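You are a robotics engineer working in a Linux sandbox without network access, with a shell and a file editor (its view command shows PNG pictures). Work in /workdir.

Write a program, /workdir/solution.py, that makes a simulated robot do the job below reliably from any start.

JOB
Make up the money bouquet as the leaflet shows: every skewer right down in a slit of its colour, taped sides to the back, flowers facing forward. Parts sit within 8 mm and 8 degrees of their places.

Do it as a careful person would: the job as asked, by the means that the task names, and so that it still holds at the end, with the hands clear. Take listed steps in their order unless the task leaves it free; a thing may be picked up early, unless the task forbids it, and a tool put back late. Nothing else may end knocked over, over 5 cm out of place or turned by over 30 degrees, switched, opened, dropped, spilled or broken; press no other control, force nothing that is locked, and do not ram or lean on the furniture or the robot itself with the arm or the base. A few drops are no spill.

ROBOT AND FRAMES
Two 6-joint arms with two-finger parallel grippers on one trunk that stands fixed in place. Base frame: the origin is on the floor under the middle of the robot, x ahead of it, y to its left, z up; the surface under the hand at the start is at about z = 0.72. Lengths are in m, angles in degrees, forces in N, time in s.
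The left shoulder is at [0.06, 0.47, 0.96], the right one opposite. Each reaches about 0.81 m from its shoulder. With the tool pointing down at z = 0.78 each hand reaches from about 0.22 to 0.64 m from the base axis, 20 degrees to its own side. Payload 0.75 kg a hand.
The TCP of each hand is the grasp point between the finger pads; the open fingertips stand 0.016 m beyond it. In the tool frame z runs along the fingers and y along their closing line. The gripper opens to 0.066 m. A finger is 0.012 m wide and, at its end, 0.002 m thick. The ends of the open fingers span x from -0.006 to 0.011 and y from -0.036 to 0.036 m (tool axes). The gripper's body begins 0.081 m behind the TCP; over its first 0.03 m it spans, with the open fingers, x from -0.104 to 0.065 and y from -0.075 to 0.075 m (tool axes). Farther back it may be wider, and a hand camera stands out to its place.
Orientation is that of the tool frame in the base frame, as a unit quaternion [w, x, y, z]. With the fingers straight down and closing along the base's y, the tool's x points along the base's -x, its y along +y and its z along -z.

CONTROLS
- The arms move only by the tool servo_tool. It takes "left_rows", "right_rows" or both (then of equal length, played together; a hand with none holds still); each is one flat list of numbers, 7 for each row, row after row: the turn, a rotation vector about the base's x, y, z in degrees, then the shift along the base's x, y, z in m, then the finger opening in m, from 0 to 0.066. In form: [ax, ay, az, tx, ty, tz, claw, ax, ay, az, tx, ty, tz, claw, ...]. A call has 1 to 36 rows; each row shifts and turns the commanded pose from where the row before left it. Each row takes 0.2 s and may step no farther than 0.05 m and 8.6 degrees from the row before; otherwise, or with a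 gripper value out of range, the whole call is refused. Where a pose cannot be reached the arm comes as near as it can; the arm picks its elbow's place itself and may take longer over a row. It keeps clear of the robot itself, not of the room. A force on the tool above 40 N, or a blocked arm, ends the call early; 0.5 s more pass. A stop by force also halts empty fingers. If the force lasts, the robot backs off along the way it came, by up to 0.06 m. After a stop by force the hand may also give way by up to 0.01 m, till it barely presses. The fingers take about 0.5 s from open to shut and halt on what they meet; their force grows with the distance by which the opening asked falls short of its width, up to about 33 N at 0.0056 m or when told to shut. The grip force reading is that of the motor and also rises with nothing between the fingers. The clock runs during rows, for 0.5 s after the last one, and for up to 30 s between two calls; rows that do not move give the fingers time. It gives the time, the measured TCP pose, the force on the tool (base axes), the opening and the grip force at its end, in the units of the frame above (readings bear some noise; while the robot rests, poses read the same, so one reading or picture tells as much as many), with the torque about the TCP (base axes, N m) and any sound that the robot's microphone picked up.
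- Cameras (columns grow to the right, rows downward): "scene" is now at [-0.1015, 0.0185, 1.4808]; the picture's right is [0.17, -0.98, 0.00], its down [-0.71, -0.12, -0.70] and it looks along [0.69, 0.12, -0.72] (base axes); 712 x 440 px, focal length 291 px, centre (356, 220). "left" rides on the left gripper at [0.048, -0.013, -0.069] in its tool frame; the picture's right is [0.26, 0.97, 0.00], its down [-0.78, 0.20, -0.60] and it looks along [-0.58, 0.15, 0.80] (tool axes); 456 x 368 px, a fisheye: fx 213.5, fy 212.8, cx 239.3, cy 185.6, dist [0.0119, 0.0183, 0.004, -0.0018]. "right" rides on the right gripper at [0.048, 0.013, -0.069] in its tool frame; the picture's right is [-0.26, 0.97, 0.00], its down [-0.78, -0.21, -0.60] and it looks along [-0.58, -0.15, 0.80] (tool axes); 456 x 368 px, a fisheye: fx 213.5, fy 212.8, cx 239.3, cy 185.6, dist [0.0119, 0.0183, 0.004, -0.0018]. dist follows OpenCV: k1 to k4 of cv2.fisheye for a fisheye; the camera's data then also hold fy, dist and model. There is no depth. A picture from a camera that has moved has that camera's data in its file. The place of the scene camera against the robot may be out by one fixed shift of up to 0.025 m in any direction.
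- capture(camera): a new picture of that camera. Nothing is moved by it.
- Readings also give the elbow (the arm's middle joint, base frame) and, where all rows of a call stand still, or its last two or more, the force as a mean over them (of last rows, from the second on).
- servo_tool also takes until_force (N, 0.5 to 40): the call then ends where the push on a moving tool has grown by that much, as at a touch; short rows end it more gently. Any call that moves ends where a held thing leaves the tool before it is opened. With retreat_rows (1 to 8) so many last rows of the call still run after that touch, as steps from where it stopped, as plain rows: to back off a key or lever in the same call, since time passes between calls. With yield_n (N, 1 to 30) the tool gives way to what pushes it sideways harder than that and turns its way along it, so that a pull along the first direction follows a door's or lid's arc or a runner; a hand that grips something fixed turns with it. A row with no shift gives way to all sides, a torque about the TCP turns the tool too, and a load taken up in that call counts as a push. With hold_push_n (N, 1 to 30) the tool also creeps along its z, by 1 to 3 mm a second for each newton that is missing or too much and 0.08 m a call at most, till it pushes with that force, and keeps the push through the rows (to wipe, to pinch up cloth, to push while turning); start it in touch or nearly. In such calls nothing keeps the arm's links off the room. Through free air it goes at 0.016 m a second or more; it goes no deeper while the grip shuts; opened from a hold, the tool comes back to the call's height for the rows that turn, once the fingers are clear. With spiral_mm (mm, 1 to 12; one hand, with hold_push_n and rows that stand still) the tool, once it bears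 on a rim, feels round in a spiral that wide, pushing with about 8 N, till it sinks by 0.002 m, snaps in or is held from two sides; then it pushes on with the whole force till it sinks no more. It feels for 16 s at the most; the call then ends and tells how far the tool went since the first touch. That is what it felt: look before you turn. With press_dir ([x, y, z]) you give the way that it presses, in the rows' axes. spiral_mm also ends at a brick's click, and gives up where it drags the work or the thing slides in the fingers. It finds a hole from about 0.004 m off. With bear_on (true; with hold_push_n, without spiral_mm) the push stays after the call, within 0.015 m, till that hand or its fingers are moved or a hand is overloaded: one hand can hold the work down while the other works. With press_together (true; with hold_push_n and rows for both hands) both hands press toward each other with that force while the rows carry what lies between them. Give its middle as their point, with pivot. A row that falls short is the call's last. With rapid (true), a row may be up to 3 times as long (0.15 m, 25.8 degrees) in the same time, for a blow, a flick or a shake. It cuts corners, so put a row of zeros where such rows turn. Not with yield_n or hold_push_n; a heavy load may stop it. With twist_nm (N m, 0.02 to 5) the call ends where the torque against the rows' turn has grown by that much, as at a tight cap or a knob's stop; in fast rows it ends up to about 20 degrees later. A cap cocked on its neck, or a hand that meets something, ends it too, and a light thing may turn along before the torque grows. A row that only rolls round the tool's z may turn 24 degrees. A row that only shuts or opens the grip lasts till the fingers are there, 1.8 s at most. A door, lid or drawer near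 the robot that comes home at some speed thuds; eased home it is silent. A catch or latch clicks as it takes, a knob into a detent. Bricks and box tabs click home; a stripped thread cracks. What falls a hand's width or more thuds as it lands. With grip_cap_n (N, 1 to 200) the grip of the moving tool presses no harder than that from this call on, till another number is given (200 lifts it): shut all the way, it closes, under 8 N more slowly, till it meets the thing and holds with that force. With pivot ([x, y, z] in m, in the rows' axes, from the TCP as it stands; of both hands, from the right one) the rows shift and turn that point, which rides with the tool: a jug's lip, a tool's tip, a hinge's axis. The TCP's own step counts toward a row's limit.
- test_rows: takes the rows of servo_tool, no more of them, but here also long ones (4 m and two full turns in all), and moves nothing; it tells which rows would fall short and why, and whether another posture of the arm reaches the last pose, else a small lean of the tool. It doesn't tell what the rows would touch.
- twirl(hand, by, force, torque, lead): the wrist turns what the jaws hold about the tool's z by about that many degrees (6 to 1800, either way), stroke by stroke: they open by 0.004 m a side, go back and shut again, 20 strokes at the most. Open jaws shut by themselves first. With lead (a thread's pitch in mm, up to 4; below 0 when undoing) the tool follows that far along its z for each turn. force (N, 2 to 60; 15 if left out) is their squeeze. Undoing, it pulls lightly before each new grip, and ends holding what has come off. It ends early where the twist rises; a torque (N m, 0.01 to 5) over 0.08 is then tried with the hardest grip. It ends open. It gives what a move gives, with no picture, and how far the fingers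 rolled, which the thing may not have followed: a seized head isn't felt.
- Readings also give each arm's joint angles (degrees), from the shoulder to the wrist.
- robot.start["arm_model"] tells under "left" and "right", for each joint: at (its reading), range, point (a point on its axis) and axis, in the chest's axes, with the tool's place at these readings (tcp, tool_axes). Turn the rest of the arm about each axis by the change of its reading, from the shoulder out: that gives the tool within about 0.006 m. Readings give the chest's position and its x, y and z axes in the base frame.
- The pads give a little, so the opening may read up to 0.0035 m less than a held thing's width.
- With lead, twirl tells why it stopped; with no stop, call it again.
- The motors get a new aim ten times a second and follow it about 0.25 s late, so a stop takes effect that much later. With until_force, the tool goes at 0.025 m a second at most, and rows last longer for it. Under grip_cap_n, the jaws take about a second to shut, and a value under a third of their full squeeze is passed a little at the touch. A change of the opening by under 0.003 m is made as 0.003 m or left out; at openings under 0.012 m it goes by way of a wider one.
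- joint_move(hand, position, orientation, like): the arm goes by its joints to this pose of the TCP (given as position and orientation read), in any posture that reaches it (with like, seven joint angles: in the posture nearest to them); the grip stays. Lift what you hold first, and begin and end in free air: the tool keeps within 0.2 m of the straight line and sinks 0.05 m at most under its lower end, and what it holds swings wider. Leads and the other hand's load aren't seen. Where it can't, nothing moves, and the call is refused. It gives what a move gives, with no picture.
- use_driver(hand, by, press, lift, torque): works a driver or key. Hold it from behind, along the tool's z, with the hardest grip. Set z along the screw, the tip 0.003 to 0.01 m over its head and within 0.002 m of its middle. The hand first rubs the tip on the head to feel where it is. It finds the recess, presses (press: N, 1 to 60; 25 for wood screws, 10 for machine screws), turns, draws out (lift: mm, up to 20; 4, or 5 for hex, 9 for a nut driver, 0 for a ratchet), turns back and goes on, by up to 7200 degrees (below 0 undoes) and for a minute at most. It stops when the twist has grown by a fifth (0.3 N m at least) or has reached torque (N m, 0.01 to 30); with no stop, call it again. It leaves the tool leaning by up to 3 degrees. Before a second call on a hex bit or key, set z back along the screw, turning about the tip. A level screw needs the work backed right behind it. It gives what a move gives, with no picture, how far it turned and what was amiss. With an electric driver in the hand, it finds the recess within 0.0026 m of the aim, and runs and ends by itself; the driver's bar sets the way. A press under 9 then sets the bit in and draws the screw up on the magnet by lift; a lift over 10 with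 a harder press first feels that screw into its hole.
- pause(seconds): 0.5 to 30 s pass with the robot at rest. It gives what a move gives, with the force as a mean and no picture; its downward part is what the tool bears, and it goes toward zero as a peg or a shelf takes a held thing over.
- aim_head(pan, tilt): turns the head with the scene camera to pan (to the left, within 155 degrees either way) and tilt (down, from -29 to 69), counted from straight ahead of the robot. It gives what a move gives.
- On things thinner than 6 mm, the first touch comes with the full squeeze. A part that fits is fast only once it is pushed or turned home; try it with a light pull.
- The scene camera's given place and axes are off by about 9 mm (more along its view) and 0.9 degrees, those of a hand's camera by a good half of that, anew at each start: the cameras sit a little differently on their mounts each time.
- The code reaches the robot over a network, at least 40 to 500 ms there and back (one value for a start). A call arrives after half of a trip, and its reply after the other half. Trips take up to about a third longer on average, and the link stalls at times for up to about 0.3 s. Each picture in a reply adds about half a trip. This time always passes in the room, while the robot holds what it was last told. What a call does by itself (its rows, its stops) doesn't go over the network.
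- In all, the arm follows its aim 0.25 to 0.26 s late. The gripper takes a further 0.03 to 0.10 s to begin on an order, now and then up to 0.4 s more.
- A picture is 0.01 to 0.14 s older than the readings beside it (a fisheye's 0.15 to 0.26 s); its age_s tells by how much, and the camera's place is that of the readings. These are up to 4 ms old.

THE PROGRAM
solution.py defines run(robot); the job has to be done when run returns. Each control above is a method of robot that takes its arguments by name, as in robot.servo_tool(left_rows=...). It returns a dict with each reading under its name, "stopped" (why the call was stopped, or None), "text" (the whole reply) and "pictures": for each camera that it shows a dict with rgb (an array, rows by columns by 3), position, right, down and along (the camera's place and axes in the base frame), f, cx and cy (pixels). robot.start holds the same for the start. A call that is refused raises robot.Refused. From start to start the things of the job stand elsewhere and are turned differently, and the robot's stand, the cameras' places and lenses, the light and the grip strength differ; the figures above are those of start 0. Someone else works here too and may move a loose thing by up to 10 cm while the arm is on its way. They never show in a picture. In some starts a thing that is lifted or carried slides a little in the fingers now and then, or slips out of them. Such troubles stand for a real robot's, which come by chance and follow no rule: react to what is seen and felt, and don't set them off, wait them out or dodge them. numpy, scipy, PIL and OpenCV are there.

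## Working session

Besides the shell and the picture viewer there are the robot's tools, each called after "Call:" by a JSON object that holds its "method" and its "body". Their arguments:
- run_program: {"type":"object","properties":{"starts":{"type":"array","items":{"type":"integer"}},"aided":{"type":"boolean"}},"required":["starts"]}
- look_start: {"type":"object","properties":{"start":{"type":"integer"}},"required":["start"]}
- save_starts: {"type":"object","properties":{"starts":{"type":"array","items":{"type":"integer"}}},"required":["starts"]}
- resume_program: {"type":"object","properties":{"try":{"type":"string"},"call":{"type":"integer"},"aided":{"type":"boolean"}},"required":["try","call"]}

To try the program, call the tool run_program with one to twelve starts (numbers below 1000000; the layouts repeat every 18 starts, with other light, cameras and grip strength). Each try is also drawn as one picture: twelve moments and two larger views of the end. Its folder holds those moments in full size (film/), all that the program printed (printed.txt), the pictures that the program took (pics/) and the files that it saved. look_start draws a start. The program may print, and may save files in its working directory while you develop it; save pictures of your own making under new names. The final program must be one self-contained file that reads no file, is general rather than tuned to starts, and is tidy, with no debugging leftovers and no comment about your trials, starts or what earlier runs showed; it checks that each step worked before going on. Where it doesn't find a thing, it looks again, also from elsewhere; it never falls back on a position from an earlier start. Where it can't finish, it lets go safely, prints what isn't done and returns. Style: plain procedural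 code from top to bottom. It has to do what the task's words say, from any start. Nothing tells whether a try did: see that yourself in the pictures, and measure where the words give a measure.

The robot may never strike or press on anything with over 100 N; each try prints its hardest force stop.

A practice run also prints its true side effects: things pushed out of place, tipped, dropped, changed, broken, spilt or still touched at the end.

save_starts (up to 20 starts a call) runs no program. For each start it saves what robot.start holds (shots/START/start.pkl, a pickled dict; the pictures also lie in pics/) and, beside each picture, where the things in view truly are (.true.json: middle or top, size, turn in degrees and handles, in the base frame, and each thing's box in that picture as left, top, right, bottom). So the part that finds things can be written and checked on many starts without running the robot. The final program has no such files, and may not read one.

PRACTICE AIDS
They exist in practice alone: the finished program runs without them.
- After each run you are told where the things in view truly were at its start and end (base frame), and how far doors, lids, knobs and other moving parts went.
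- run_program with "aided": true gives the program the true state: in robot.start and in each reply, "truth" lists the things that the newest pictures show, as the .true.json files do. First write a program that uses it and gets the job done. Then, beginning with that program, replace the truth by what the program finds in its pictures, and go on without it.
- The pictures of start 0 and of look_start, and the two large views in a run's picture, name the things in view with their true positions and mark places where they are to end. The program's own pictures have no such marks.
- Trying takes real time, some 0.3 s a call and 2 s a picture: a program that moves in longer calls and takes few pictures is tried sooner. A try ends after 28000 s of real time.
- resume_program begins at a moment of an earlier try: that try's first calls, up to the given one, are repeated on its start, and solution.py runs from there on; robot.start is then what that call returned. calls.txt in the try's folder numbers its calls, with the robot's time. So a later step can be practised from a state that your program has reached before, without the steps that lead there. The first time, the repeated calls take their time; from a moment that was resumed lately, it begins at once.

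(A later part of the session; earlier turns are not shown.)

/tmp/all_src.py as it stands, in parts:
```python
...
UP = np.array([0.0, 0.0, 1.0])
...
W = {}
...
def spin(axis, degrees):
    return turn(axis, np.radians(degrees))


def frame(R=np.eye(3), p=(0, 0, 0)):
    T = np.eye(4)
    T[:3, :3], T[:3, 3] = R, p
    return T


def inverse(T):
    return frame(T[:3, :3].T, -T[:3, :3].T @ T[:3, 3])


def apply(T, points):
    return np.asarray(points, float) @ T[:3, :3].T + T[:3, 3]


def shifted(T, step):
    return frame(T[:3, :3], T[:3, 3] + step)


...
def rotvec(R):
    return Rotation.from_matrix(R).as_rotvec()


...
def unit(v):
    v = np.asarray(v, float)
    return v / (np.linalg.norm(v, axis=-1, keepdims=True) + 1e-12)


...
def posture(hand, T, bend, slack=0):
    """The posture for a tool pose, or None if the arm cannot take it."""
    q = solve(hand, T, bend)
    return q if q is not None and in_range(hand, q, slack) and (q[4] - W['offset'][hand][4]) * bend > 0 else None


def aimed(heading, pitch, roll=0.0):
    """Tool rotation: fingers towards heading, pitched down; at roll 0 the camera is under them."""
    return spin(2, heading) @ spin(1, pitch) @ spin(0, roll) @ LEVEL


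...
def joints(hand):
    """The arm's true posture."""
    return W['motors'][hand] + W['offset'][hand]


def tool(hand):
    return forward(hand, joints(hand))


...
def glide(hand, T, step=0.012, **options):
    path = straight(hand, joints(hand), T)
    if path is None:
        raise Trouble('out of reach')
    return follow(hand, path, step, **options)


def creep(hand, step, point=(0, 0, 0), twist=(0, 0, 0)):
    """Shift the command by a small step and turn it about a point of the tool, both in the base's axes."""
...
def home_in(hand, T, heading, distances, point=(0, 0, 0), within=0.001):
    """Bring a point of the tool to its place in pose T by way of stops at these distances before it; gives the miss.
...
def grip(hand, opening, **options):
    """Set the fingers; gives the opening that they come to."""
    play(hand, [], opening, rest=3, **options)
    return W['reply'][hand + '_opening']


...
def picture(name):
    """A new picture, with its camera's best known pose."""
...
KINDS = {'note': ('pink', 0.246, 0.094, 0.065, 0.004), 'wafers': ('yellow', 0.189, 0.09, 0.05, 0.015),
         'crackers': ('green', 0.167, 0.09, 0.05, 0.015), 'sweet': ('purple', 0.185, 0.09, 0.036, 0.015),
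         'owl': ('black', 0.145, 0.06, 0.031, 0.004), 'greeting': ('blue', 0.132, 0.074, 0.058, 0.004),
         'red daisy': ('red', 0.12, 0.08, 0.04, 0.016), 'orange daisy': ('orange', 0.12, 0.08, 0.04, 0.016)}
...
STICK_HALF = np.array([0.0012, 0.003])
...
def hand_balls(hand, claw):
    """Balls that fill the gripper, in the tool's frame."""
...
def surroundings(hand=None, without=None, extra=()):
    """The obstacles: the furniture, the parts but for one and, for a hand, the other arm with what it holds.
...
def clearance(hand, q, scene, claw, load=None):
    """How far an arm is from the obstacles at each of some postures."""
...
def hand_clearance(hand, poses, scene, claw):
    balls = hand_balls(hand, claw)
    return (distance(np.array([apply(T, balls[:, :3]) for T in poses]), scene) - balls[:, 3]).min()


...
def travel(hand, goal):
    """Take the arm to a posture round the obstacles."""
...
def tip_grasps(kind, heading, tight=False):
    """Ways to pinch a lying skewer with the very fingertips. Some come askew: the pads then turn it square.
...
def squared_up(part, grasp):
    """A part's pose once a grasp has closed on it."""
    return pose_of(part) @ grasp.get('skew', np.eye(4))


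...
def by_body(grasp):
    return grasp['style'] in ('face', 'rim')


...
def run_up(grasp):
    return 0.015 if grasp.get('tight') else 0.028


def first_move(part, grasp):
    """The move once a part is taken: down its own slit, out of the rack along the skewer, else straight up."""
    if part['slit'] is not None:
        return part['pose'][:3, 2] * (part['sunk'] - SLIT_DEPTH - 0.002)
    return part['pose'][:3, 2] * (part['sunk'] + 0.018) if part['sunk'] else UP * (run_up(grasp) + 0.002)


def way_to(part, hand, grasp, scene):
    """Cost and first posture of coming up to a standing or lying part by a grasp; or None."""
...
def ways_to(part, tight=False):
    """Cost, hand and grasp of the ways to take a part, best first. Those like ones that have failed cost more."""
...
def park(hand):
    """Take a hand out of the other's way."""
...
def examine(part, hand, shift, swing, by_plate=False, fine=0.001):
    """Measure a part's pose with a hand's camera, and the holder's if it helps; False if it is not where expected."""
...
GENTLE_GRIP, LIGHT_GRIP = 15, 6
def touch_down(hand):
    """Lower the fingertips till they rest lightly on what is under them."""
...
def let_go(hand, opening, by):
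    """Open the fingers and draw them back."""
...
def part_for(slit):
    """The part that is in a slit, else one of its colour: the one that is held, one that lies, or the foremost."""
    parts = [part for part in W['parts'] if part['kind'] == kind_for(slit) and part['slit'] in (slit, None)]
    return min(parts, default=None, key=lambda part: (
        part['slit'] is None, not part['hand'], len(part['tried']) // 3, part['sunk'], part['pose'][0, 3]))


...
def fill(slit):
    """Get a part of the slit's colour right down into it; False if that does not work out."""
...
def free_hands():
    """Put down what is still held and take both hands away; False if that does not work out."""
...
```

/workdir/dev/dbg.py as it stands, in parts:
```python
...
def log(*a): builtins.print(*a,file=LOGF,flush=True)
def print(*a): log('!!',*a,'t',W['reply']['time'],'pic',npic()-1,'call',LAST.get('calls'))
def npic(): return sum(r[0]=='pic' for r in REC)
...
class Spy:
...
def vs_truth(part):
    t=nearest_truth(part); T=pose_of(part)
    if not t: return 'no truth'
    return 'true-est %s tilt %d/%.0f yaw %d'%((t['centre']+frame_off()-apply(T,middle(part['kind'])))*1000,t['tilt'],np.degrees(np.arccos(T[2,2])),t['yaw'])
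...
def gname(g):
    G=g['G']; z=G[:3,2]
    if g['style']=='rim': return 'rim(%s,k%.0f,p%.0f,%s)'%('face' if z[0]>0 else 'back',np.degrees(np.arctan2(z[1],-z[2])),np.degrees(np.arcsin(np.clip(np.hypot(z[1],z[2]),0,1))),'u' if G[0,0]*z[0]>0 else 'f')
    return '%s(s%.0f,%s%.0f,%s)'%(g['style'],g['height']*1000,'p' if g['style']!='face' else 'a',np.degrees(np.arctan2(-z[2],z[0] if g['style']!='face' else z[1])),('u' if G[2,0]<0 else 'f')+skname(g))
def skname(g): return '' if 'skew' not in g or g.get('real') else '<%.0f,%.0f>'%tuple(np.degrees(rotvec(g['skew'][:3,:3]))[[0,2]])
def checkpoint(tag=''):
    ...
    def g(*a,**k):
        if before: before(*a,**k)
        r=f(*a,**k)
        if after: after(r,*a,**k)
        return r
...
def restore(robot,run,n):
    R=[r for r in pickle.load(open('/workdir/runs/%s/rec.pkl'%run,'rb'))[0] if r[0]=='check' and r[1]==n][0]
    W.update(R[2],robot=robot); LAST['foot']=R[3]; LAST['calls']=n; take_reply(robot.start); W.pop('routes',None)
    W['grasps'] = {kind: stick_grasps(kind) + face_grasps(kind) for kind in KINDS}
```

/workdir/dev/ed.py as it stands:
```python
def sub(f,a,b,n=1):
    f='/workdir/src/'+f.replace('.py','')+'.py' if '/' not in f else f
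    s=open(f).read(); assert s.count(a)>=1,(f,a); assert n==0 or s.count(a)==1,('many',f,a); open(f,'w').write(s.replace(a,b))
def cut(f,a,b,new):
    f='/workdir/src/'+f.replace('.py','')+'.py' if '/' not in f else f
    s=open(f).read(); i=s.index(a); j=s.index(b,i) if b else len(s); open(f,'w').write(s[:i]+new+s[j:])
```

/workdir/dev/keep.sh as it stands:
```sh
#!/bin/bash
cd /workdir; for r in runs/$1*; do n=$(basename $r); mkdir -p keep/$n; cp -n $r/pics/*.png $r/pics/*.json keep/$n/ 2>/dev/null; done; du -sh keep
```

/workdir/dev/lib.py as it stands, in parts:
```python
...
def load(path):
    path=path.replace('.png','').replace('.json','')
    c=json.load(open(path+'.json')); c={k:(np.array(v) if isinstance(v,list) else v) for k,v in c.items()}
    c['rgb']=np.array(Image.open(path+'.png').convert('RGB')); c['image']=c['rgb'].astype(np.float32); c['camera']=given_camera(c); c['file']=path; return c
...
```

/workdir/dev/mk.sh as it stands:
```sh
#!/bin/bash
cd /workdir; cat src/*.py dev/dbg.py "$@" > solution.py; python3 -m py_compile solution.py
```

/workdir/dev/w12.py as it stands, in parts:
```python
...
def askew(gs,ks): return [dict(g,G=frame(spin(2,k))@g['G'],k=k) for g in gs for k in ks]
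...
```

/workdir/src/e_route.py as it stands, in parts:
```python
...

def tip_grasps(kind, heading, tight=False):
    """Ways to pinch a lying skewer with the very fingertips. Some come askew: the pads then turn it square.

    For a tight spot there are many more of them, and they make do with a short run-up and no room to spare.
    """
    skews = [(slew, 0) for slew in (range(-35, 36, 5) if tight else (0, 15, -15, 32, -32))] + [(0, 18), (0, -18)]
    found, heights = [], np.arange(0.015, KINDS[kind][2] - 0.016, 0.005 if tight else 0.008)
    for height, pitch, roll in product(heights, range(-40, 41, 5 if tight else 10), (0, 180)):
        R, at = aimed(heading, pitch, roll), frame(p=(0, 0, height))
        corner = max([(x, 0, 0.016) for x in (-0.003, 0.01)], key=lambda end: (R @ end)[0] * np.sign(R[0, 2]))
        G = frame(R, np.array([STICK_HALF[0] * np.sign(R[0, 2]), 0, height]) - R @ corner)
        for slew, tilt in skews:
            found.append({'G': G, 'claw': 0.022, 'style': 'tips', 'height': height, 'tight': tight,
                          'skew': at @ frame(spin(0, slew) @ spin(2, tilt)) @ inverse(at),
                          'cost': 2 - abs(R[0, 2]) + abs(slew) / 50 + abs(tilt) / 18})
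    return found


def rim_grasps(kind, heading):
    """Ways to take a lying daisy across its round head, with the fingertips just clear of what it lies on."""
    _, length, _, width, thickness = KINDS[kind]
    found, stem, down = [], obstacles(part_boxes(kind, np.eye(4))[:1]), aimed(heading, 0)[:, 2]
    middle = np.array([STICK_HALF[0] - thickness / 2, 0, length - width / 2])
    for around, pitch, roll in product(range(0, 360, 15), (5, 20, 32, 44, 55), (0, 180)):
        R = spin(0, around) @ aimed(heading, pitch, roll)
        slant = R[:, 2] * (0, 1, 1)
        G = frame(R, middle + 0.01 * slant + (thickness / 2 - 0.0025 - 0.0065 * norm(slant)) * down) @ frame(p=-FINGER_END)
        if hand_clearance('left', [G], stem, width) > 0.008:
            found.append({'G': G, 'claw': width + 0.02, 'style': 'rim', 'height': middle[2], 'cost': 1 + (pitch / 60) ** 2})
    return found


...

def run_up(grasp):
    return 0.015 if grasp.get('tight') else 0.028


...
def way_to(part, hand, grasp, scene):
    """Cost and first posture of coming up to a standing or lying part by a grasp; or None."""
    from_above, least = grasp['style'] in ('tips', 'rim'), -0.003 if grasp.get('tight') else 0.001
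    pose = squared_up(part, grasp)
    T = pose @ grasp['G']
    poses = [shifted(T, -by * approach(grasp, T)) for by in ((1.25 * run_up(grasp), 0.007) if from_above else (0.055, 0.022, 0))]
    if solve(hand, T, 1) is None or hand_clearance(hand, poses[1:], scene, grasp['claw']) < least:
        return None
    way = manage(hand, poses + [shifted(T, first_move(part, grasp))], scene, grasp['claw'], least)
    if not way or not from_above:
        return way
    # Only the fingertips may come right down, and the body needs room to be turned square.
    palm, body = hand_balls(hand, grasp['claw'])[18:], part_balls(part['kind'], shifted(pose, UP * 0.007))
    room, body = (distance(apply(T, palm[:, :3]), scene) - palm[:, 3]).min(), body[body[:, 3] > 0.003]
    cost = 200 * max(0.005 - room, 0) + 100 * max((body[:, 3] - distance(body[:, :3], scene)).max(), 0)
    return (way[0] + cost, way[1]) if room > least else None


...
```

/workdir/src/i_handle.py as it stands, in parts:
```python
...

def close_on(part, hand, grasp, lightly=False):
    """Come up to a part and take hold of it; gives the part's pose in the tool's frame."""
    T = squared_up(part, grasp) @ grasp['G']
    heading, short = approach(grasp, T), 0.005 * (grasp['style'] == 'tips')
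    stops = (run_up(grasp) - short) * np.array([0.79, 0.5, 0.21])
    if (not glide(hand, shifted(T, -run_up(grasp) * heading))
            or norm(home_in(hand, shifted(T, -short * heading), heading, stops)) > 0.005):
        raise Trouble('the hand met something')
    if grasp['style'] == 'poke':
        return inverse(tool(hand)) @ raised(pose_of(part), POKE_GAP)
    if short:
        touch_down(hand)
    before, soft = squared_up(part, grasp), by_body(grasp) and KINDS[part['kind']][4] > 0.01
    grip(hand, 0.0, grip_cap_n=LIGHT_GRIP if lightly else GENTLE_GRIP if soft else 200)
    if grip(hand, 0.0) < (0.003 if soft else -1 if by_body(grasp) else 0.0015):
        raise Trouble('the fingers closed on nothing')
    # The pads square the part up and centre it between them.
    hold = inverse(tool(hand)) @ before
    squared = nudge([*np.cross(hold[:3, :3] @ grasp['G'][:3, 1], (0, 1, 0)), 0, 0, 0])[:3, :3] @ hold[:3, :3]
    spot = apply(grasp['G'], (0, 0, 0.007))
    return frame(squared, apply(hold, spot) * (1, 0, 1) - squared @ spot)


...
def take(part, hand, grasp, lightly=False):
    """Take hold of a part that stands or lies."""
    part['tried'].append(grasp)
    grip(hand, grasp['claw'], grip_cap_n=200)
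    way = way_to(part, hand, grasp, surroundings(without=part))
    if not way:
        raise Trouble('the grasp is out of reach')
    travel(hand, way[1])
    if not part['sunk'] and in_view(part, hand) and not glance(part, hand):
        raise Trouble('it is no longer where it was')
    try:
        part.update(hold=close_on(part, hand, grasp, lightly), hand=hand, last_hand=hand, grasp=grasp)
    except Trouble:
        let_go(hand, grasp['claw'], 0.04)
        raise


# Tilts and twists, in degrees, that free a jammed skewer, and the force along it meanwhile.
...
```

View /workdir/pics/z.png

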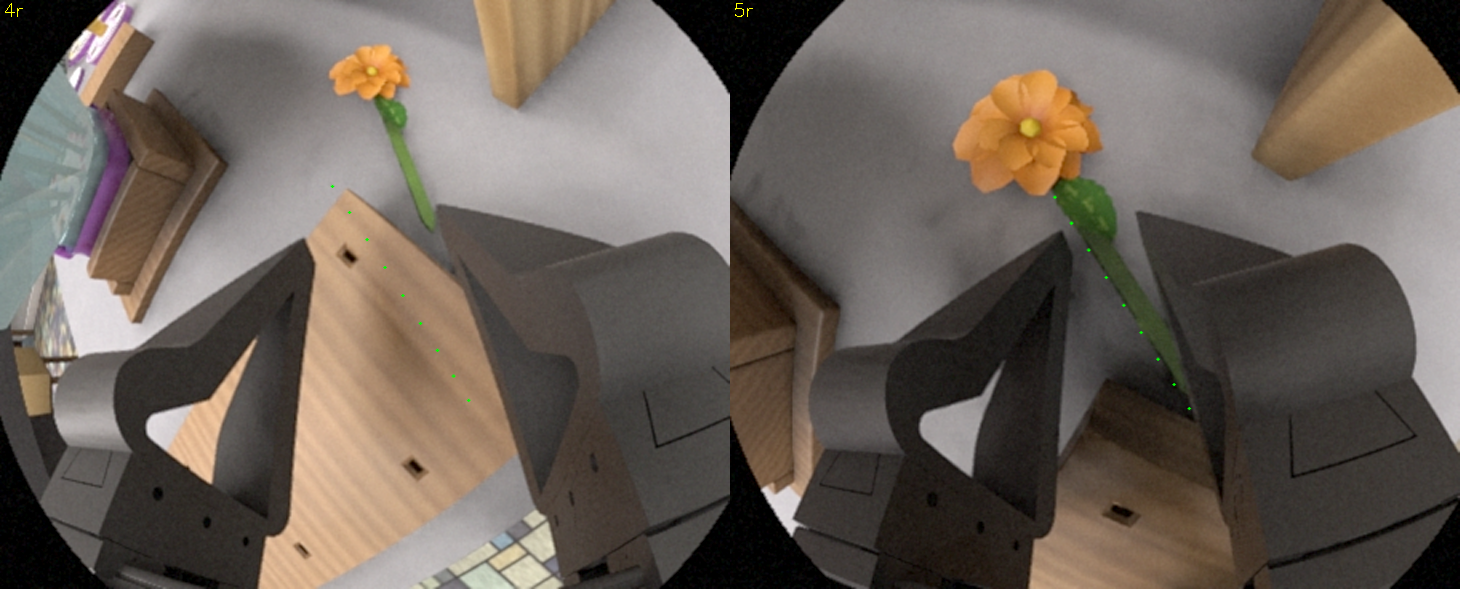

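```bash
cd /workdir && ls runs/047_start115/pics | grep png | tr '\n' ' '; cat dev/tl.py | head -20
```

```text
1232_left.png 1238_right.png 1241_right.png 1244_right.png 1247_right.png 1260_right.png 1264_right.png 1267_right.png 1272_right.png 1275_right.png 1278_right.png """tl.py RUN_startS scale cols i.. : tile raw pictures"""
exec(open('/workdir/dev/lib.py').read())
ims=[]
for i in sys.argv[4:]:
    f=glob.glob('/workdir/keep/%s/%03d_*.png'%(sys.argv[1],int(i)))[0]; im=np.array(Image.open(f).convert('RGB'))
    if im.shape[1]>500: im=cv2.resize(im,(456,282))
    cv2.putText(im,f.split('/')[-1][:-4],(5,20),0,0.6,(255,255,0),2); ims.append(im)
show(tile(ims,int(sys.argv[3])),float(sys.argv[2]))
```

```bash
cd /workdir && bash dev/keep.sh 047 && python3 dev/tl.py 047_start115 1.6 2 1260 1264
```

```text
2.5G	keep
```

View /workdir/pics/z.png

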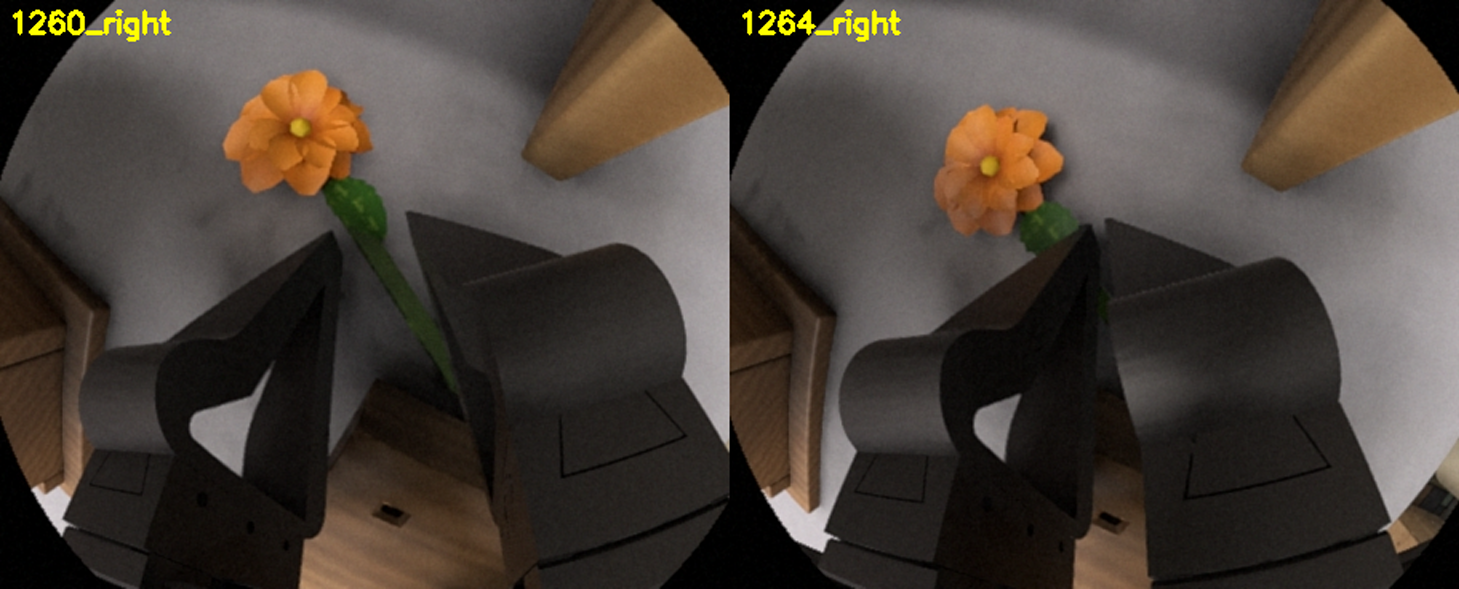

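```bash
cd /workdir && cat > dev/y7.py <<'E'
LIMIT=20000
def st(tag,hand='right'):
    T=inverse(W['plate'])@tool(hand); r=W['reply']; c=apply(T,[(-0.003,0,0.016),(0.01,0,0.016)])
    log('   ',tag,'low',c[c[:,2].argmin()]*1000,'roll %.1f'%np.degrees(np.arcsin(T[2,1])),'F',r[hand+'_force'],'w',r[hand+'_opening'],r[hand+'_gripper_force'],'pic',npic())
def experiment(robot):
    restore(robot,'042_start115',1164); hand='right'
    part=part_for(11); park('left')
    grip(hand,0.04); examine(part,hand,0.005,0.08); part['tried']=[]
    ways=ways_to(part)
    grasp=ways[0][2]; log(gname(grasp)); grip(hand,0.022)
    travel(hand,way_to(part,hand,grasp,surroundings(without=part))[1])
    T=squared_up(part,grasp)@grasp['G']
    glide(hand,shifted(T,run_up(grasp)*UP)); home_in(hand,shifted(T,0.005*UP),-UP,(run_up(grasp)-0.005)*np.array([0.79,0.5,0.21])); st('above')
    height = tool(hand)[2, 3]
    for count in range(1, 8):
        creep(hand, UP * -0.002); st('step')
        if tool(hand)[2, 3] > height - 0.002 * count + 0.005: break
    for w in (0.018,0.014,0.010):
        grip(hand,w); st('narrow')
    picture(hand)
    side=unit(T[:3,1]*(1,1,0)); side*=np.sign(side[0])
    for k in range(6):
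        creep(hand,side*0.004); st('side')
    picture(hand)
    grip(hand,0.0); st('shut'); picture(hand)
    A=tool(hand); glide(hand,shifted(A,UP*0.015),0.006,learn=0); st('lifted'); picture(hand); log(vs_truth(part))
E
bash dev/mk.sh dev/y7.py
```

```text
(no output)
```

Call:
{"method": "resume_program", "body": {"try": "042_start115", "call": 1164, "aided": true}}

```text
start 115: the program ran to its end; ended at 2431 s after 38 calls; force stops 0; side effects: mb orange is still touched; picture: runs/048_start115/film.png
truly, at the start (base frame, m): banknote on a skewer middle [0.392, 0.205, 0.849], turned -90.0 degrees; banknote on a skewer middle [0.452, 0.25, 0.849], turned -90.0 degrees; banknote on a skewer middle [0.512, 0.205, 0.849], turned -90.0 degrees; banknote on a skewer middle [0.572, 0.25, 0.849], turned -90.0 degrees; banknote on a skewer middle [0.632, 0.205, 0.849], turned -90.0 degrees; yellow wafers on a skewer middle [0.628, -0.255, 0.82], turned -90.0 degrees; green crackers on a skewer middle [0.588, -0.33, 0.809], turned -90.0 degrees; purple sweet on a skewer middle [0.548, -0.255, 0.818], turned -90.0 degrees; blue greeting on a skewer middle [0.514, -0.33, 0.792], turned -90.0 degrees; black owl on a skewer middle [0.474, -0.255, 0.798], turned -90.0 degrees; red silk daisy middle [0.443, 0.011, 0.728], turned -178.0 degrees; orange silk daisy middle [0.695, -0.213, 0.728], turned -29.0 degrees; wrapped foot with marked slits middle [0.585, -0.03, 0.868], turned -90.0 degrees; pink thank-you topper middle [0.476, 0.406, 0.78], turned -90.0 degrees; purple sweet carton middle [0.37, 0.41, 0.755], turned -90.0 degrees
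truly, at the end (base frame, m): banknote on a skewer middle [0.592, -0.031, 0.885], turned -90.0 degrees; banknote on a skewer middle [0.584, 0.016, 0.881], turned -87.0 degrees; banknote on a skewer middle [0.584, -0.076, 0.881], turned -93.0 degrees; banknote on a skewer middle [0.575, 0.058, 0.872], turned -83.0 degrees; banknote on a skewer middle [0.575, -0.119, 0.872], turned -97.0 degrees; yellow wafers on a skewer middle [0.532, -0.032, 0.859], turned -90.0 degrees; green crackers on a skewer middle [0.531, 0.026, 0.843], turned -90.0 degrees; purple sweet on a skewer middle [0.531, -0.089, 0.852], turned -90.0 degrees; blue greeting on a skewer middle [0.503, -0.014, 0.828], turned -92.0 degrees; black owl on a skewer middle [0.502, -0.057, 0.833], turned -85.0 degrees; red silk daisy middle [0.503, 0.025, 0.816], turned -101.0 degrees; orange silk daisy middle [0.698, -0.214, 0.728], turned -22.0 degrees; wrapped foot with marked slits middle [0.586, -0.03, 0.868], turned -90.0 degrees; bouquet leaflet middle [0.834, -0.035, 1.069], turned -91.0 degrees; purple sweet carton middle [0.37, 0.48, 0.755], turned -90.0 degrees; pink thank-you topper middle [0.476, 0.406, 0.78], turned -90.0 degrees
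```

```bash
cd /workdir && cut -c1-200 runs/048_start115/log.txt
```

```text
  examine r True pic 0-3 rot [-0.  0.] tip [-1.  -0.3 -4.7] sd 1.1 0.5 3333 true-est [ 4.1 -0.3 -0.7] tilt 90/90 yaw -29
tips(s55,p-30,f<20,0>)
    above low [ 154.3 -186.2  -70.4] roll 0.1 F [-1.9, -1.3, 1.3] w 0.0218 0.0 pic 4
    step low [ 153.8 -185.5  -72.5] roll 0.0 F [-1.1, -0.3, 1.8] w 0.0218 0.1 pic 4
    step low [ 153.2 -186.   -75. ] roll -0.0 F [-1.5, -1.4, 1.1] w 0.0218 0.1 pic 4
    step low [ 152.7 -186.1  -76.6] roll -0.0 F [-6.5, -3.0, 4.3] w 0.0218 0.1 pic 4
    step low [ 153.5 -185.7  -76.8] roll 0.0 F [-8.4, -2.5, 6.7] w 0.0218 0.0 pic 4
    step low [ 154.8 -185.4  -76.7] roll 0.1 F [-3.4, -1.6, 4.6] w 0.0218 0.1 pic 4
    step low [ 155.  -185.5  -76.8] roll 0.2 F [-9.0, -4.1, 8.9] w 0.0219 0.2 pic 4
    narrow low [ 156.7 -184.9  -76.6] roll 0.4 F [-1.5, -0.6, 4.9] w 0.0179 0.8 pic 4
    narrow low [ 156.5 -184.1  -76.7] roll 0.4 F [-1.6, -2.1, 6.5] w 0.0141 0.5 pic 4
    narrow low [ 156.7 -183.4  -76.5] roll 0.5 F [1.6, 0.5, 3.2] w 0.0101 0.1 pic 4
    side low [ 157.8 -183.3  -76.8] roll 0.4 F [-5.9, -1.8, 7.0] w 0.0102 0.5 pic 5
    side low [ 158.7 -183.6  -76.7] roll 0.4 F [-6.4, -1.6, 6.0] w 0.0102 0.6 pic 5
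    side low [ 159.7 -183.5  -76.7] roll 0.4 F [-8.9, -2.0, 7.2] w 0.0104 0.5 pic 5
    side low [ 159.7 -183.5  -76.7] roll 0.2 F [-7.6, -0.7, 5.6] w 0.0104 0.8 pic 5
STOPPED 2430.0 servo_tool None ['row 2 (row 2: joint 2 at its end (1 is at the shoulder); short by 0.003 m and 0.0 degrees)'] call 1201
Traceback (most recent call last):
  File "solution.py", line 2441, in run
    try: experiment(Spy(robot))
         ~~~~~~~~~~^^^^^^^^^^^^
  File "solution.py", line 2536, in experiment
    creep(hand,side*0.004); st('side')
    ~~~~~^^^^^^^^^^^^^^^^^
  File "solution.py", line 337, in creep
    raise Trouble('the hand met something')
<run_path>.Trouble: the hand met something

CHECK 1202 end t 2430.8 real 48 cpu 5 pic 5
```

```bash
cd /workdir && python3 - <<'E'
import pickle,numpy as np
np.set_printoptions(precision=1,suppress=True)
R,W=pickle.load(open('runs/048_start115/rec.pkl','rb'))
for r in R:
    if r[0]=='pic': print(np.degrees(r[4]['motors']['right']))
print(np.degrees(W['motors']['right']),np.degrees(W['offset']['right']),W['plate'][:3,3]*1000, np.degrees(W['mount_error']['right'][:3]),W['mount_error']['right'][3:]*1000)
s=pickle.load(open('shots/0/start.pkl','rb'))
print([j['range'] for j in s['arm_model']['right']['joints']] if 'joints' in s['arm_model']['right'] else s['arm_model']['right'].keys())
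E
```

```text
[  5.8  49.6  64.   39.2  57.4 147.1]
[ 13.8  52.5  49.3  10.   68.6 125.7]
[ 13.3  55.9  52.1  15.1  64.3 140.3]
[  5.5  52.8  70.   58.9  46.4 104.2]
[ 18.3  68.3  42.8  18.1  40.8 153.4]
[ 17.9  69.9  39.5  18.3  42.9 152.6] [ 0.3 -0.5  0.2 -1.7  0.4 -5.2] [537.9 -31.4 800.9] [-0.8 -0.  -0.1] [ 0.9  2.7 -3.2]
dict_keys(['at', 'range', 'point', 'axis', 'slides', 'tcp', 'tool_axes'])
```

View /workdir/runs/048_start115/film.png

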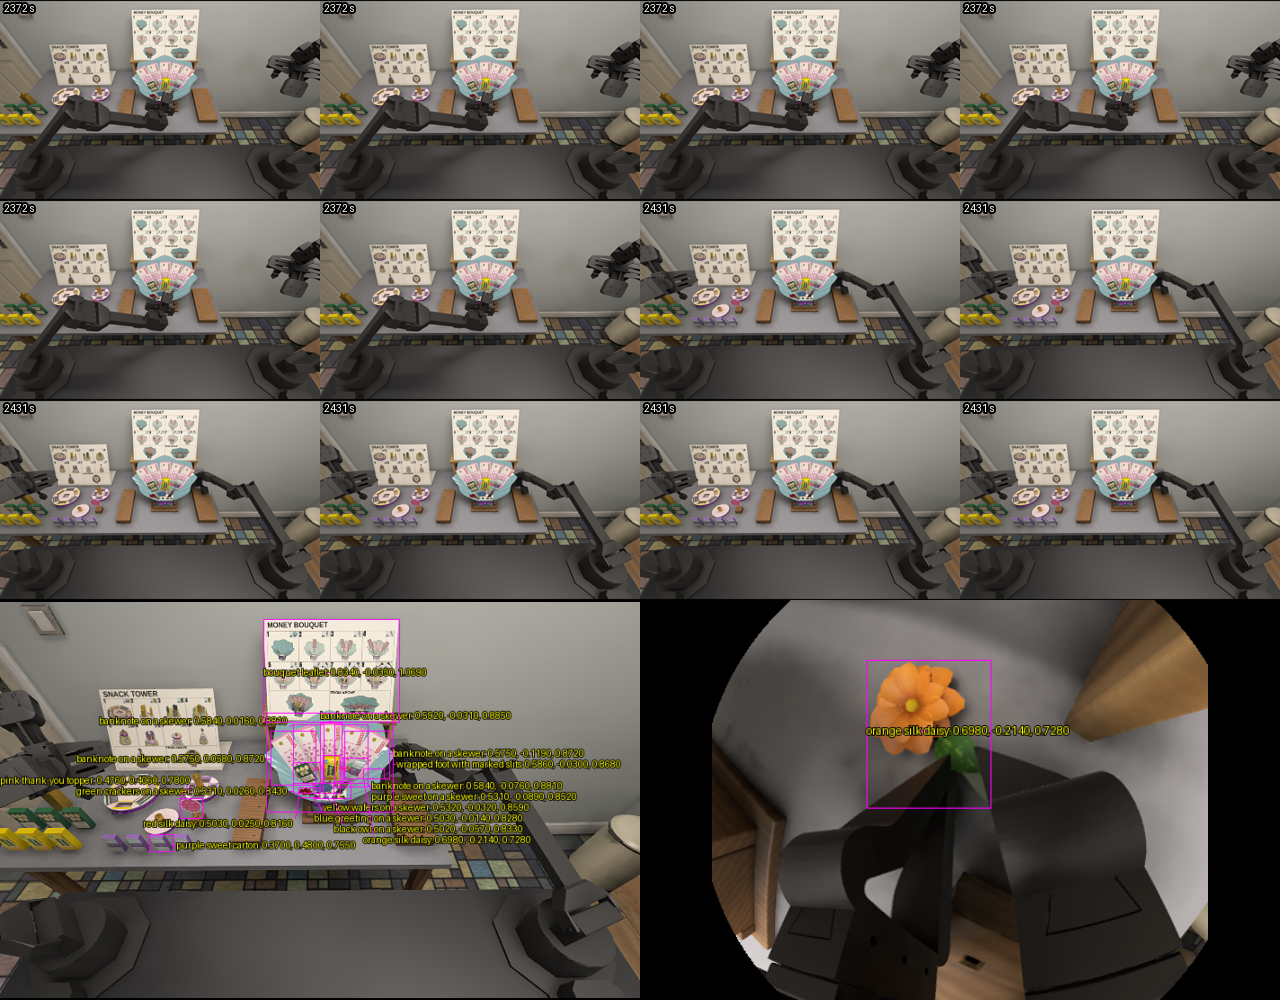

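```bash
cd /workdir && cut -c1-150 runs/043_start115/log.txt | head -40
```

```text
time limit
CHECK 1164 end t 2371.9 real 2162 cpu 3 pic 0
```

```bash
cd /workdir && cat > dev/y7.py <<'E'
LIMIT=20000
def st(tag,hand='right'):
    T=inverse(W['plate'])@tool(hand); r=W['reply']; c=apply(T,[(-0.003,0,0.016),(0.01,0,0.016)])
    log('   ',tag,'low',c[c[:,2].argmin()]*1000,'roll %.1f'%np.degrees(np.arcsin(T[2,1])),'F',r[hand+'_force'],'w',r[hand+'_opening'],r[hand+'_gripper_force'],'q2 %.1f'%np.degrees(W['motors'][hand][1]))
def down(hand,T):
    glide(hand,shifted(T,0.015*UP)); home_in(hand,shifted(T,0.005*UP),-UP,0.01*np.array([0.79,0.5,0.21])); touch_down(hand); st('down')
def up(hand): glide(hand,shifted(tool(hand),UP*0.015),0.006,learn=0)
def experiment(robot):
    restore(robot,'042_start115',1164); hand='right'
    part=part_for(11); park('left')
    grip(hand,0.04); examine(part,hand,0.005,0.08); part['tried']=[]
    ways=ways_to(part)
    grasp=ways[0][2]; log(gname(grasp)); grip(hand,0.022)
    travel(hand,way_to(part,hand,grasp,surroundings(without=part))[1])
    T=squared_up(part,grasp)@grasp['G']
    down(hand,T); up(hand)
    grip(hand,0.006)
    B=shifted(T,(0.0,-0.025,0)); glide(hand,shifted(B,0.015*UP)); down(hand,B); up(hand)
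    B=shifted(T,(0.012,-0.06,0)); glide(hand,shifted(B,0.015*UP)); down(hand,B); up(hand)
    c=frame(p=(-0.003,0,0.016))
    for a in (15,30):
        C=max((B@c@frame(spin(1,s*a))@inverse(c) for s in (1,-1)),key=lambda C:-C[2,2])
        C=shifted(C,(-0.005,-0.03,0))
        q=posture(hand,C,np.sign(joints(hand)[4]),0.05)
        log(a,q is not None and clearance(hand,posture(hand,shifted(C,UP*0.01),np.sign(joints(hand)[4]),0.05),surroundings(without=part),0.006))
        if q is None: break
        glide(hand,shifted(C,0.015*UP)); down(hand,C); up(hand)
    glide(hand,shifted(B,0.015*UP)); glide(hand,shifted(T,0.015*UP)); grip(hand,0.022); down(hand,T)
    grip(hand,0.010); st('narrow'); touch_down(hand); st('again'); picture(hand)
    grip(hand,0.0,grip_cap_n=6); grip(hand,0.0); st('shut'); picture(hand)
    up(hand); st('lifted'); picture(hand); log(vs_truth(part))
    grip(hand,0.0,grip_cap_n=200); grip(hand,0.0); st('firm'); picture(hand); log(vs_truth(part))
E
bash dev/mk.sh dev/y7.py
```

```text
(no output)
```

Call:
{"method": "resume_program", "body": {"try": "042_start115", "call": 1164, "aided": true}}

```text
start 115: the program ran to its end; ended at 2478 s after 85 calls; force stops 0; side effects: none; picture: runs/049_start115/film.png
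truly, at the start (base frame, m): banknote on a skewer middle [0.392, 0.205, 0.849], turned -90.0 degrees; banknote on a skewer middle [0.452, 0.25, 0.849], turned -90.0 degrees; banknote on a skewer middle [0.512, 0.205, 0.849], turned -90.0 degrees; banknote on a skewer middle [0.572, 0.25, 0.849], turned -90.0 degrees; banknote on a skewer middle [0.632, 0.205, 0.849], turned -90.0 degrees; yellow wafers on a skewer middle [0.628, -0.255, 0.82], turned -90.0 degrees; green crackers on a skewer middle [0.588, -0.33, 0.809], turned -90.0 degrees; purple sweet on a skewer middle [0.548, -0.255, 0.818], turned -90.0 degrees; blue greeting on a skewer middle [0.514, -0.33, 0.792], turned -90.0 degrees; black owl on a skewer middle [0.474, -0.255, 0.798], turned -90.0 degrees; red silk daisy middle [0.443, 0.011, 0.728], turned -178.0 degrees; orange silk daisy middle [0.695, -0.213, 0.728], turned -29.0 degrees; wrapped foot with marked slits middle [0.585, -0.03, 0.868], turned -90.0 degrees; pink thank-you topper middle [0.476, 0.406, 0.78], turned -90.0 degrees; purple sweet carton middle [0.37, 0.41, 0.755], turned -90.0 degrees
truly, at the end (base frame, m): banknote on a skewer middle [0.592, -0.031, 0.885], turned -90.0 degrees; banknote on a skewer middle [0.584, 0.016, 0.881], turned -87.0 degrees; banknote on a skewer middle [0.584, -0.076, 0.881], turned -93.0 degrees; banknote on a skewer middle [0.575, 0.058, 0.872], turned -83.0 degrees; banknote on a skewer middle [0.575, -0.119, 0.872], turned -97.0 degrees; yellow wafers on a skewer middle [0.532, -0.032, 0.859], turned -90.0 degrees; green crackers on a skewer middle [0.531, 0.026, 0.843], turned -90.0 degrees; purple sweet on a skewer middle [0.531, -0.089, 0.852], turned -90.0 degrees; blue greeting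 on a skewer middle [0.503, -0.014, 0.828], turned -92.0 degrees; black owl on a skewer middle [0.502, -0.057, 0.833], turned -85.0 degrees; red silk daisy middle [0.503, 0.025, 0.816], turned -101.0 degrees; orange silk daisy middle [0.697, -0.215, 0.728], turned -26.0 degrees; wrapped foot with marked slits middle [0.586, -0.03, 0.868], turned -90.0 degrees; bouquet leaflet middle [0.834, -0.035, 1.069], turned -91.0 degrees; purple sweet carton middle [0.37, 0.48, 0.755], turned -90.0 degrees; pink thank-you topper middle [0.476, 0.406, 0.78], turned -90.0 degrees
```

```bash
cd /workdir && cut -c1-200 runs/049_start115/log.txt
```

```text
  examine r True pic 0-3 rot [-0.1 -0. ] tip [-0.9 -0.5 -4.9] sd 1.2 0.5 3333 true-est [ 4.1 -0.2 -0.7] tilt 90/90 yaw -29
tips(s55,p-30,f<20,0>)
    down low [ 155.1 -185.5  -76.6] roll 0.0 F [-8.3, -3.4, 7.4] w 0.0216 0.0 q2 68.4
  home r [ 1.3 -0.4  2.3]
    down low [ 157.3 -211.1  -70.5] roll -0.0 F [-1.0, -0.9, 6.9] w 0.0056 0.1 q2 65.0
    down low [ 168.  -246.6  -77. ] roll -0.1 F [-7.2, -1.9, 6.2] w 0.0054 0.2 q2 67.1
15 False
    down low [ 154.9 -185.9  -76.5] roll -0.1 F [-7.6, -2.8, 7.1] w 0.0216 0.0 q2 68.5
    narrow low [ 156.5 -187.6  -76.7] roll -0.0 F [-4.7, -2.6, 4.6] w 0.0106 0.1 q2 68.6
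    again low [ 158.4 -187.   -76.8] roll 0.0 F [-12.4, -5.3, 12.3] w 0.0102 0.1 q2 68.9
  grip r 0.0067 7.7
    shut low [ 160.2 -184.7  -75.7] roll 0.3 F [-2.5, -1.0, 7.8] w 0.0067 7.7 q2 69.2
STOPPED 2474.8 servo_tool stopped in row 4 (right hand): the held thing left the tool; the commanded pose is now the measured one [] call 1244
  mv r t 2475.6 to [ 692.6 -220.7  755.5] err [2.2 0.3 0.1] [-0.1 -0.5 -0.1] F [-0.7, 0.2, -0.8] w 0.0 STOP
    lifted low [ 162.5 -184.3  -60.5] roll 0.6 F [-0.7, 0.2, -0.8] w 0.0 16.9 q2 67.8
true-est [ 6.1 -2.2 -0.7] tilt 90/90 yaw -26
  grip r 0.0 17.1
    firm low [ 162.5 -184.3  -60.5] roll 0.6 F [-0.9, -0.9, -0.5] w 0.0 17.1 q2 67.8
true-est [ 6.1 -2.2 -0.7] tilt 90/90 yaw -26
CHECK 1249 end t 2478.0 real 65 cpu 5 pic 8
```

```bash
cd /workdir && cat dev/ed.py && cat dev/e14.py && python3 - <<'E'
exec(open('dev/ed.py').read())
cut('e_route','def tip_grasps','def rim_grasps','''def tip_grasps(kind, heading, tight=False):
    """Ways to pinch a lying skewer with the very fingertips.

    Some come askew. Upright pads then turn the skewer square on the spot. Slanting ones would ride over it, so they
    open wider and one of them sweeps it round its body. For a tight spot there are many more ways, and they make do
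    with a short run-up and no room to spare.
    """
    _, length, body, _, _ = KINDS[kind]
    skews = [(slew, 0) for slew in (range(-35, 36, 5) if tight else (0, 15, -15, 30, -30))] + [(0, 18), (0, -18)]
    found, heights = [], np.arange(0.015, body - 0.016, 0.005 if tight else 0.008)
    for height, pitch, roll in product(heights, range(-40, 41, 5 if tight else 10), (0, 180)):
        R, pivot = aimed(heading, pitch, roll), frame(p=(0, 0, height if abs(pitch) < 10 else (body + length) / 2))
        corner = max([(x, 0, 0.016) for x in (-0.003, 0.01)], key=lambda end: (R @ end)[0] * np.sign(R[0, 2]))
        G = frame(R, np.array([STICK_HALF[0] * np.sign(R[0, 2]), 0, height]) - R @ corner)
        for slew, tilt in skews:
            sweep = abs(np.radians(slew)) * (pivot[2, 3] - height)
            if sweep < 0.024:
                found.append({'G': G, 'claw': 0.022, 'spread': max(0.022, 0.017 + 2 * sweep), 'style': 'tips', 'height': height,
                              'skew': pivot @ frame(spin(0, slew) @ spin(2, tilt)) @ inverse(pivot), 'tight': tight,
                              'cost': 2 - abs(R[0, 2]) + abs(slew) / 50 + abs(tilt) / 18 + 20 * sweep})
    return found


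''')
sub('e_route','''def run_up(grasp):''','''def spread(grasp):
    """The opening with which the fingers come up to a part that stands or lies."""
    return grasp.get('spread', grasp['claw'])


def run_up(grasp):''')
sub('e_route',"hand_clearance(hand, poses[1:], scene, grasp['claw']) < least","hand_clearance(hand, poses[1:], scene, spread(grasp)) < least")
sub('e_route',"[shifted(T, first_move(part, grasp))], scene, grasp['claw'], least)","[shifted(T, first_move(part, grasp))], scene, spread(grasp), least)")
sub('e_route',"hand_balls(hand, grasp['claw'])[18:]","hand_balls(hand, spread(grasp))[18:]")
sub('i_handle',"""    grip(hand, grasp['claw'], grip_cap_n=200)
    way = way_to""","""    grip(hand, spread(grasp), grip_cap_n=200)
    way = way_to""")
sub('i_handle',"""        let_go(hand, grasp['claw'], 0.04)
        raise

""","""        let_go(hand, spread(grasp), 0.04)
        raise

""")
sub('i_handle',"""    if short:
        touch_down(hand)
    before, soft = squared_up(part, grasp), by_body(grasp) and KINDS[part['kind']][4] > 0.01
""","""    before, soft = squared_up(part, grasp), by_body(grasp) and KINDS[part['kind']][4] > 0.01
    if short:
        before = shifted(before, pinch_up(hand))
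""")
sub('i_handle',"""def close_on(""",'''def pinch_up(hand):
    """Pinch a lying skewer lightly and raise it a little, so that a firm grip cannot wedge it; gives the rise."""
    touch_down(hand)
    grip(hand, 0.011)
    grip(hand, 0.0, grip_cap_n=LIGHT_GRIP)
    grip(hand, 0.0)
    low = tool(hand)
    glide(hand, shifted(low, UP * 0.004), 0.002, learn=0)
    return UP * (tool(hand)[2, 3] - low[2, 3])


def close_on(''')
E
grep -A3 PRESS runs/0[34]*/log.txt | grep -o "grip . [0-9.]* [0-9.]*" | tr '\n' ';' | cut -c1-600
```

```text
def sub(f,a,b,n=1):
    f='/workdir/src/'+f.replace('.py','')+'.py' if '/' not in f else f
    s=open(f).read(); assert s.count(a)>=1,(f,a); assert n==0 or s.count(a)==1,('many',f,a); open(f,'w').write(s.replace(a,b))
def cut(f,a,b,new):
    f='/workdir/src/'+f.replace('.py','')+'.py' if '/' not in f else f
    s=open(f).read(); i=s.index(a); j=s.index(b,i) if b else len(s); open(f,'w').write(s[:i]+new+s[j:])
exec(open('/workdir/dev/lib.py').read())
for i,j,T in ((160,159,None),(179,178,None),(179,178,(0.001,-0.138,62+180,90)),(179,178,(0.001,-0.138,62,-90)),(179,178,(0.189,-0.178,-18,-90))):
    part=state_at('042_start115',i,j)
    if T: part['pose']=W['plate']@frame(spin(2,T[2]+90)@spin(1,-T[3]),(T[0],T[1],-0.069))@frame(p=(0.0068,0,-0.06))
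    print((apply(inverse(W['plate'])@part['pose'],[(0,0,0),(0,0,0.1)]).ravel()*1000).round())
    t=time.time(); ways=ways_to(part); print('  ',len(ways),round(time.time()-t,1),*['%.1f%s %s'%(c,h[0],gname(g)) for c,h,g in ways[:5]])
grip r 0.015 4.8;grip l 0.0056 6.1;grip l 0.0 0.0;grip r 0.0149 7.8;grip l 0.0056 6.4;grip l 0.0006 9.2;grip l 0.0057 3.8;grip l 0.0055 5.4;grip r 0.0109 6.5;grip r 0.0056 7.7;grip l 0.0037 8.9;grip r 0.0038 8.5;grip l 0.0055 6.8;grip r 0.0038 7.9;grip l 0.0038 8.6;grip l 0.0056 8.0;
```

```bash
cd /workdir && python3 - <<'E'
exec(open('dev/ed.py').read())
sub('i_handle',"    return UP * (tool(hand)[2, 3] - low[2, 3])","    return tool(hand)[:3, 3] - low[:3, 3]")
sub('i_handle',"gives the rise.","gives the shift.")
sub('/workdir/dev/dbg.py',"'<%.0f,%.0f>'%tuple(np.degrees(rotvec(g['skew'][:3,:3]))[[0,2]])","'<%.0f,%.0f,w%.0f%s>'%(*np.degrees(rotvec(g['skew'][:3,:3]))[[0,2]],spread(g)*1000,'T'*g['tight'])")
E
OPENBLAS_NUM_THREADS=1 python3 dev/e14.py
```

```text
[ 127. -234.  -75.  176. -146.  -75.]
   104 1.3 2.2r tips(s40,p-35,u)<15,0> 2.2r tips(s30,p-30,u)<15,0> 2.2r tips(s25,p-30,u)<15,0> 2.2r tips(s45,p-35,u)<15,0> 2.2r tips(s40,p-30,f)<15,0>
[ 160. -236.  -63.  126. -142.  -62.]
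   0 0.6
[  54. -166.  -62.  -34. -119.  -62.]
   4 2.5 2.9r tips(s60,p-140,u)<-30,0> 3.6r tips(s55,p-140,u)<-30,0> 3.7r tips(s55,p-145,u)<-30,0> 5.0r tips(s45,p-140,u)<-25,0>
[  54. -166.  -76.  -34. -119.  -76.]
   0 2.4
[ 170. -235.  -76.  201. -140.  -76.]
   0 0.8
```

```bash
cd /workdir && head -12 dev/lib.py | cut -c1-220; grep -n "def state_at" -A12 dev/lib.py | cut -c1-220; cat > dev/y7.py <<'E'
LIMIT=20000
def experiment(robot):
    restore(robot,'042_start115',1164); fill(11); free_hands(); picture('scene')
E
bash dev/mk.sh dev/y7.py
```

```text
import sys,glob,json,pickle,time,os
_src=''.join(open(f).read() for f in sorted(glob.glob('/workdir/src/*.py')))
open('/tmp/all_src.py','w').write(_src)
exec(compile(_src,'/tmp/all_src.py','exec'))
from PIL import Image
np.set_printoptions(precision=2,suppress=True,linewidth=200)
def load(path):
    path=path.replace('.png','').replace('.json','')
    c=json.load(open(path+'.json')); c={k:(np.array(v) if isinstance(v,list) else v) for k,v in c.items()}
    c['rgb']=np.array(Image.open(path+'.png').convert('RGB')); c['image']=c['rgb'].astype(np.float32); c['camera']=given_camera(c); c['file']=path; return c
def show(im,scale=1,out='/workdir/pics/z.png'):
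    im=np.clip(im,0,255).astype(np.uint8)
91:def state_at(run,i,first_pic=None):
92-    """the world as at picture i, with the examine that ended there applied"""
93-    P=recpics(run); REC,w=pickle.load(open('/workdir/runs/%s/rec.pkl'%run,'rb')); e=P[i]['extra']
94-    W.update(parts=e['parts'],motors=e['motors'],plate=e['plate'],reply={h+'_opening':e['claws'][h] for h in HANDS},shadows={},bound_for={h:[] for h in HANDS}); W.pop('routes',None)
95-    W['grasps']={k:grasps(k) for k in KINDS}
96-    F=[r for r in REC if r[0]=='find' and (first_pic or i)<=r[1]<=i]; kind,G=F[-1][4],F[-1][3]
97-    part=min((q for q in e['parts'] if q['kind']==kind),key=lambda q:norm(pose_of(q)[:3,3]-G[:3,3]))
98-    set_pose(part,fit_stick(kind,G,[(r[2][:3,3],r[8]) for r in F if r[8]],F[-1][6]/3,F[-1][7]/3)[0])
99-    return part
```

Call:
{"method": "resume_program", "body": {"try": "042_start115", "call": 1164, "aided": true}}

```text
start 115: the program ran to its end; ended at 2911 s after 264 calls; force stops 0; side effects: none; picture: runs/050_start115/film.png
truly, at the start (base frame, m): banknote on a skewer middle [0.392, 0.205, 0.849], turned -90.0 degrees; banknote on a skewer middle [0.452, 0.25, 0.849], turned -90.0 degrees; banknote on a skewer middle [0.512, 0.205, 0.849], turned -90.0 degrees; banknote on a skewer middle [0.572, 0.25, 0.849], turned -90.0 degrees; banknote on a skewer middle [0.632, 0.205, 0.849], turned -90.0 degrees; yellow wafers on a skewer middle [0.628, -0.255, 0.82], turned -90.0 degrees; green crackers on a skewer middle [0.588, -0.33, 0.809], turned -90.0 degrees; purple sweet on a skewer middle [0.548, -0.255, 0.818], turned -90.0 degrees; blue greeting on a skewer middle [0.514, -0.33, 0.792], turned -90.0 degrees; black owl on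 a skewer middle [0.474, -0.255, 0.798], turned -90.0 degrees; red silk daisy middle [0.443, 0.011, 0.728], turned -178.0 degrees; orange silk daisy middle [0.695, -0.213, 0.728], turned -29.0 degrees; wrapped foot with marked slits middle [0.585, -0.03, 0.868], turned -90.0 degrees; pink thank-you topper middle [0.476, 0.406, 0.78], turned -90.0 degrees; purple sweet carton middle [0.37, 0.41, 0.755], turned -90.0 degrees
truly, at the end (base frame, m): banknote on a skewer middle [0.592, -0.029, 0.885], turned -90.0 degrees; banknote on a skewer middle [0.584, 0.016, 0.881], turned -87.0 degrees; banknote on a skewer middle [0.583, -0.076, 0.881], turned -94.0 degrees; banknote on a skewer middle [0.575, 0.058, 0.872], turned -83.0 degrees; banknote on a skewer middle [0.573, -0.119, 0.872], turned -98.0 degrees; yellow wafers on a skewer middle [0.531, -0.031, 0.859], turned -91.0 degrees; green crackers on a skewer middle [0.532, 0.027, 0.843], turned -90.0 degrees; purple sweet on a skewer middle [0.531, -0.088, 0.852], turned -91.0 degrees; blue greeting on a skewer middle [0.503, -0.013, 0.828], turned -93.0 degrees; black owl on a skewer middle [0.501, -0.057, 0.833], turned -86.0 degrees; red silk daisy middle [0.503, 0.025, 0.816], turned -102.0 degrees; orange silk daisy middle [0.636, -0.181, 0.728], turned 23.0 degrees; purple sweet carton middle [0.37, 0.48, 0.755], turned -90.0 degrees; pink thank-you topper middle [0.476, 0.406, 0.78], turned -90.0 degrees; purple sweet carton middle [0.37, 0.41, 0.755], turned -90.0 degrees; purple sweet carton middle [0.37, 0.55, 0.755], turned -90.0 degrees
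```

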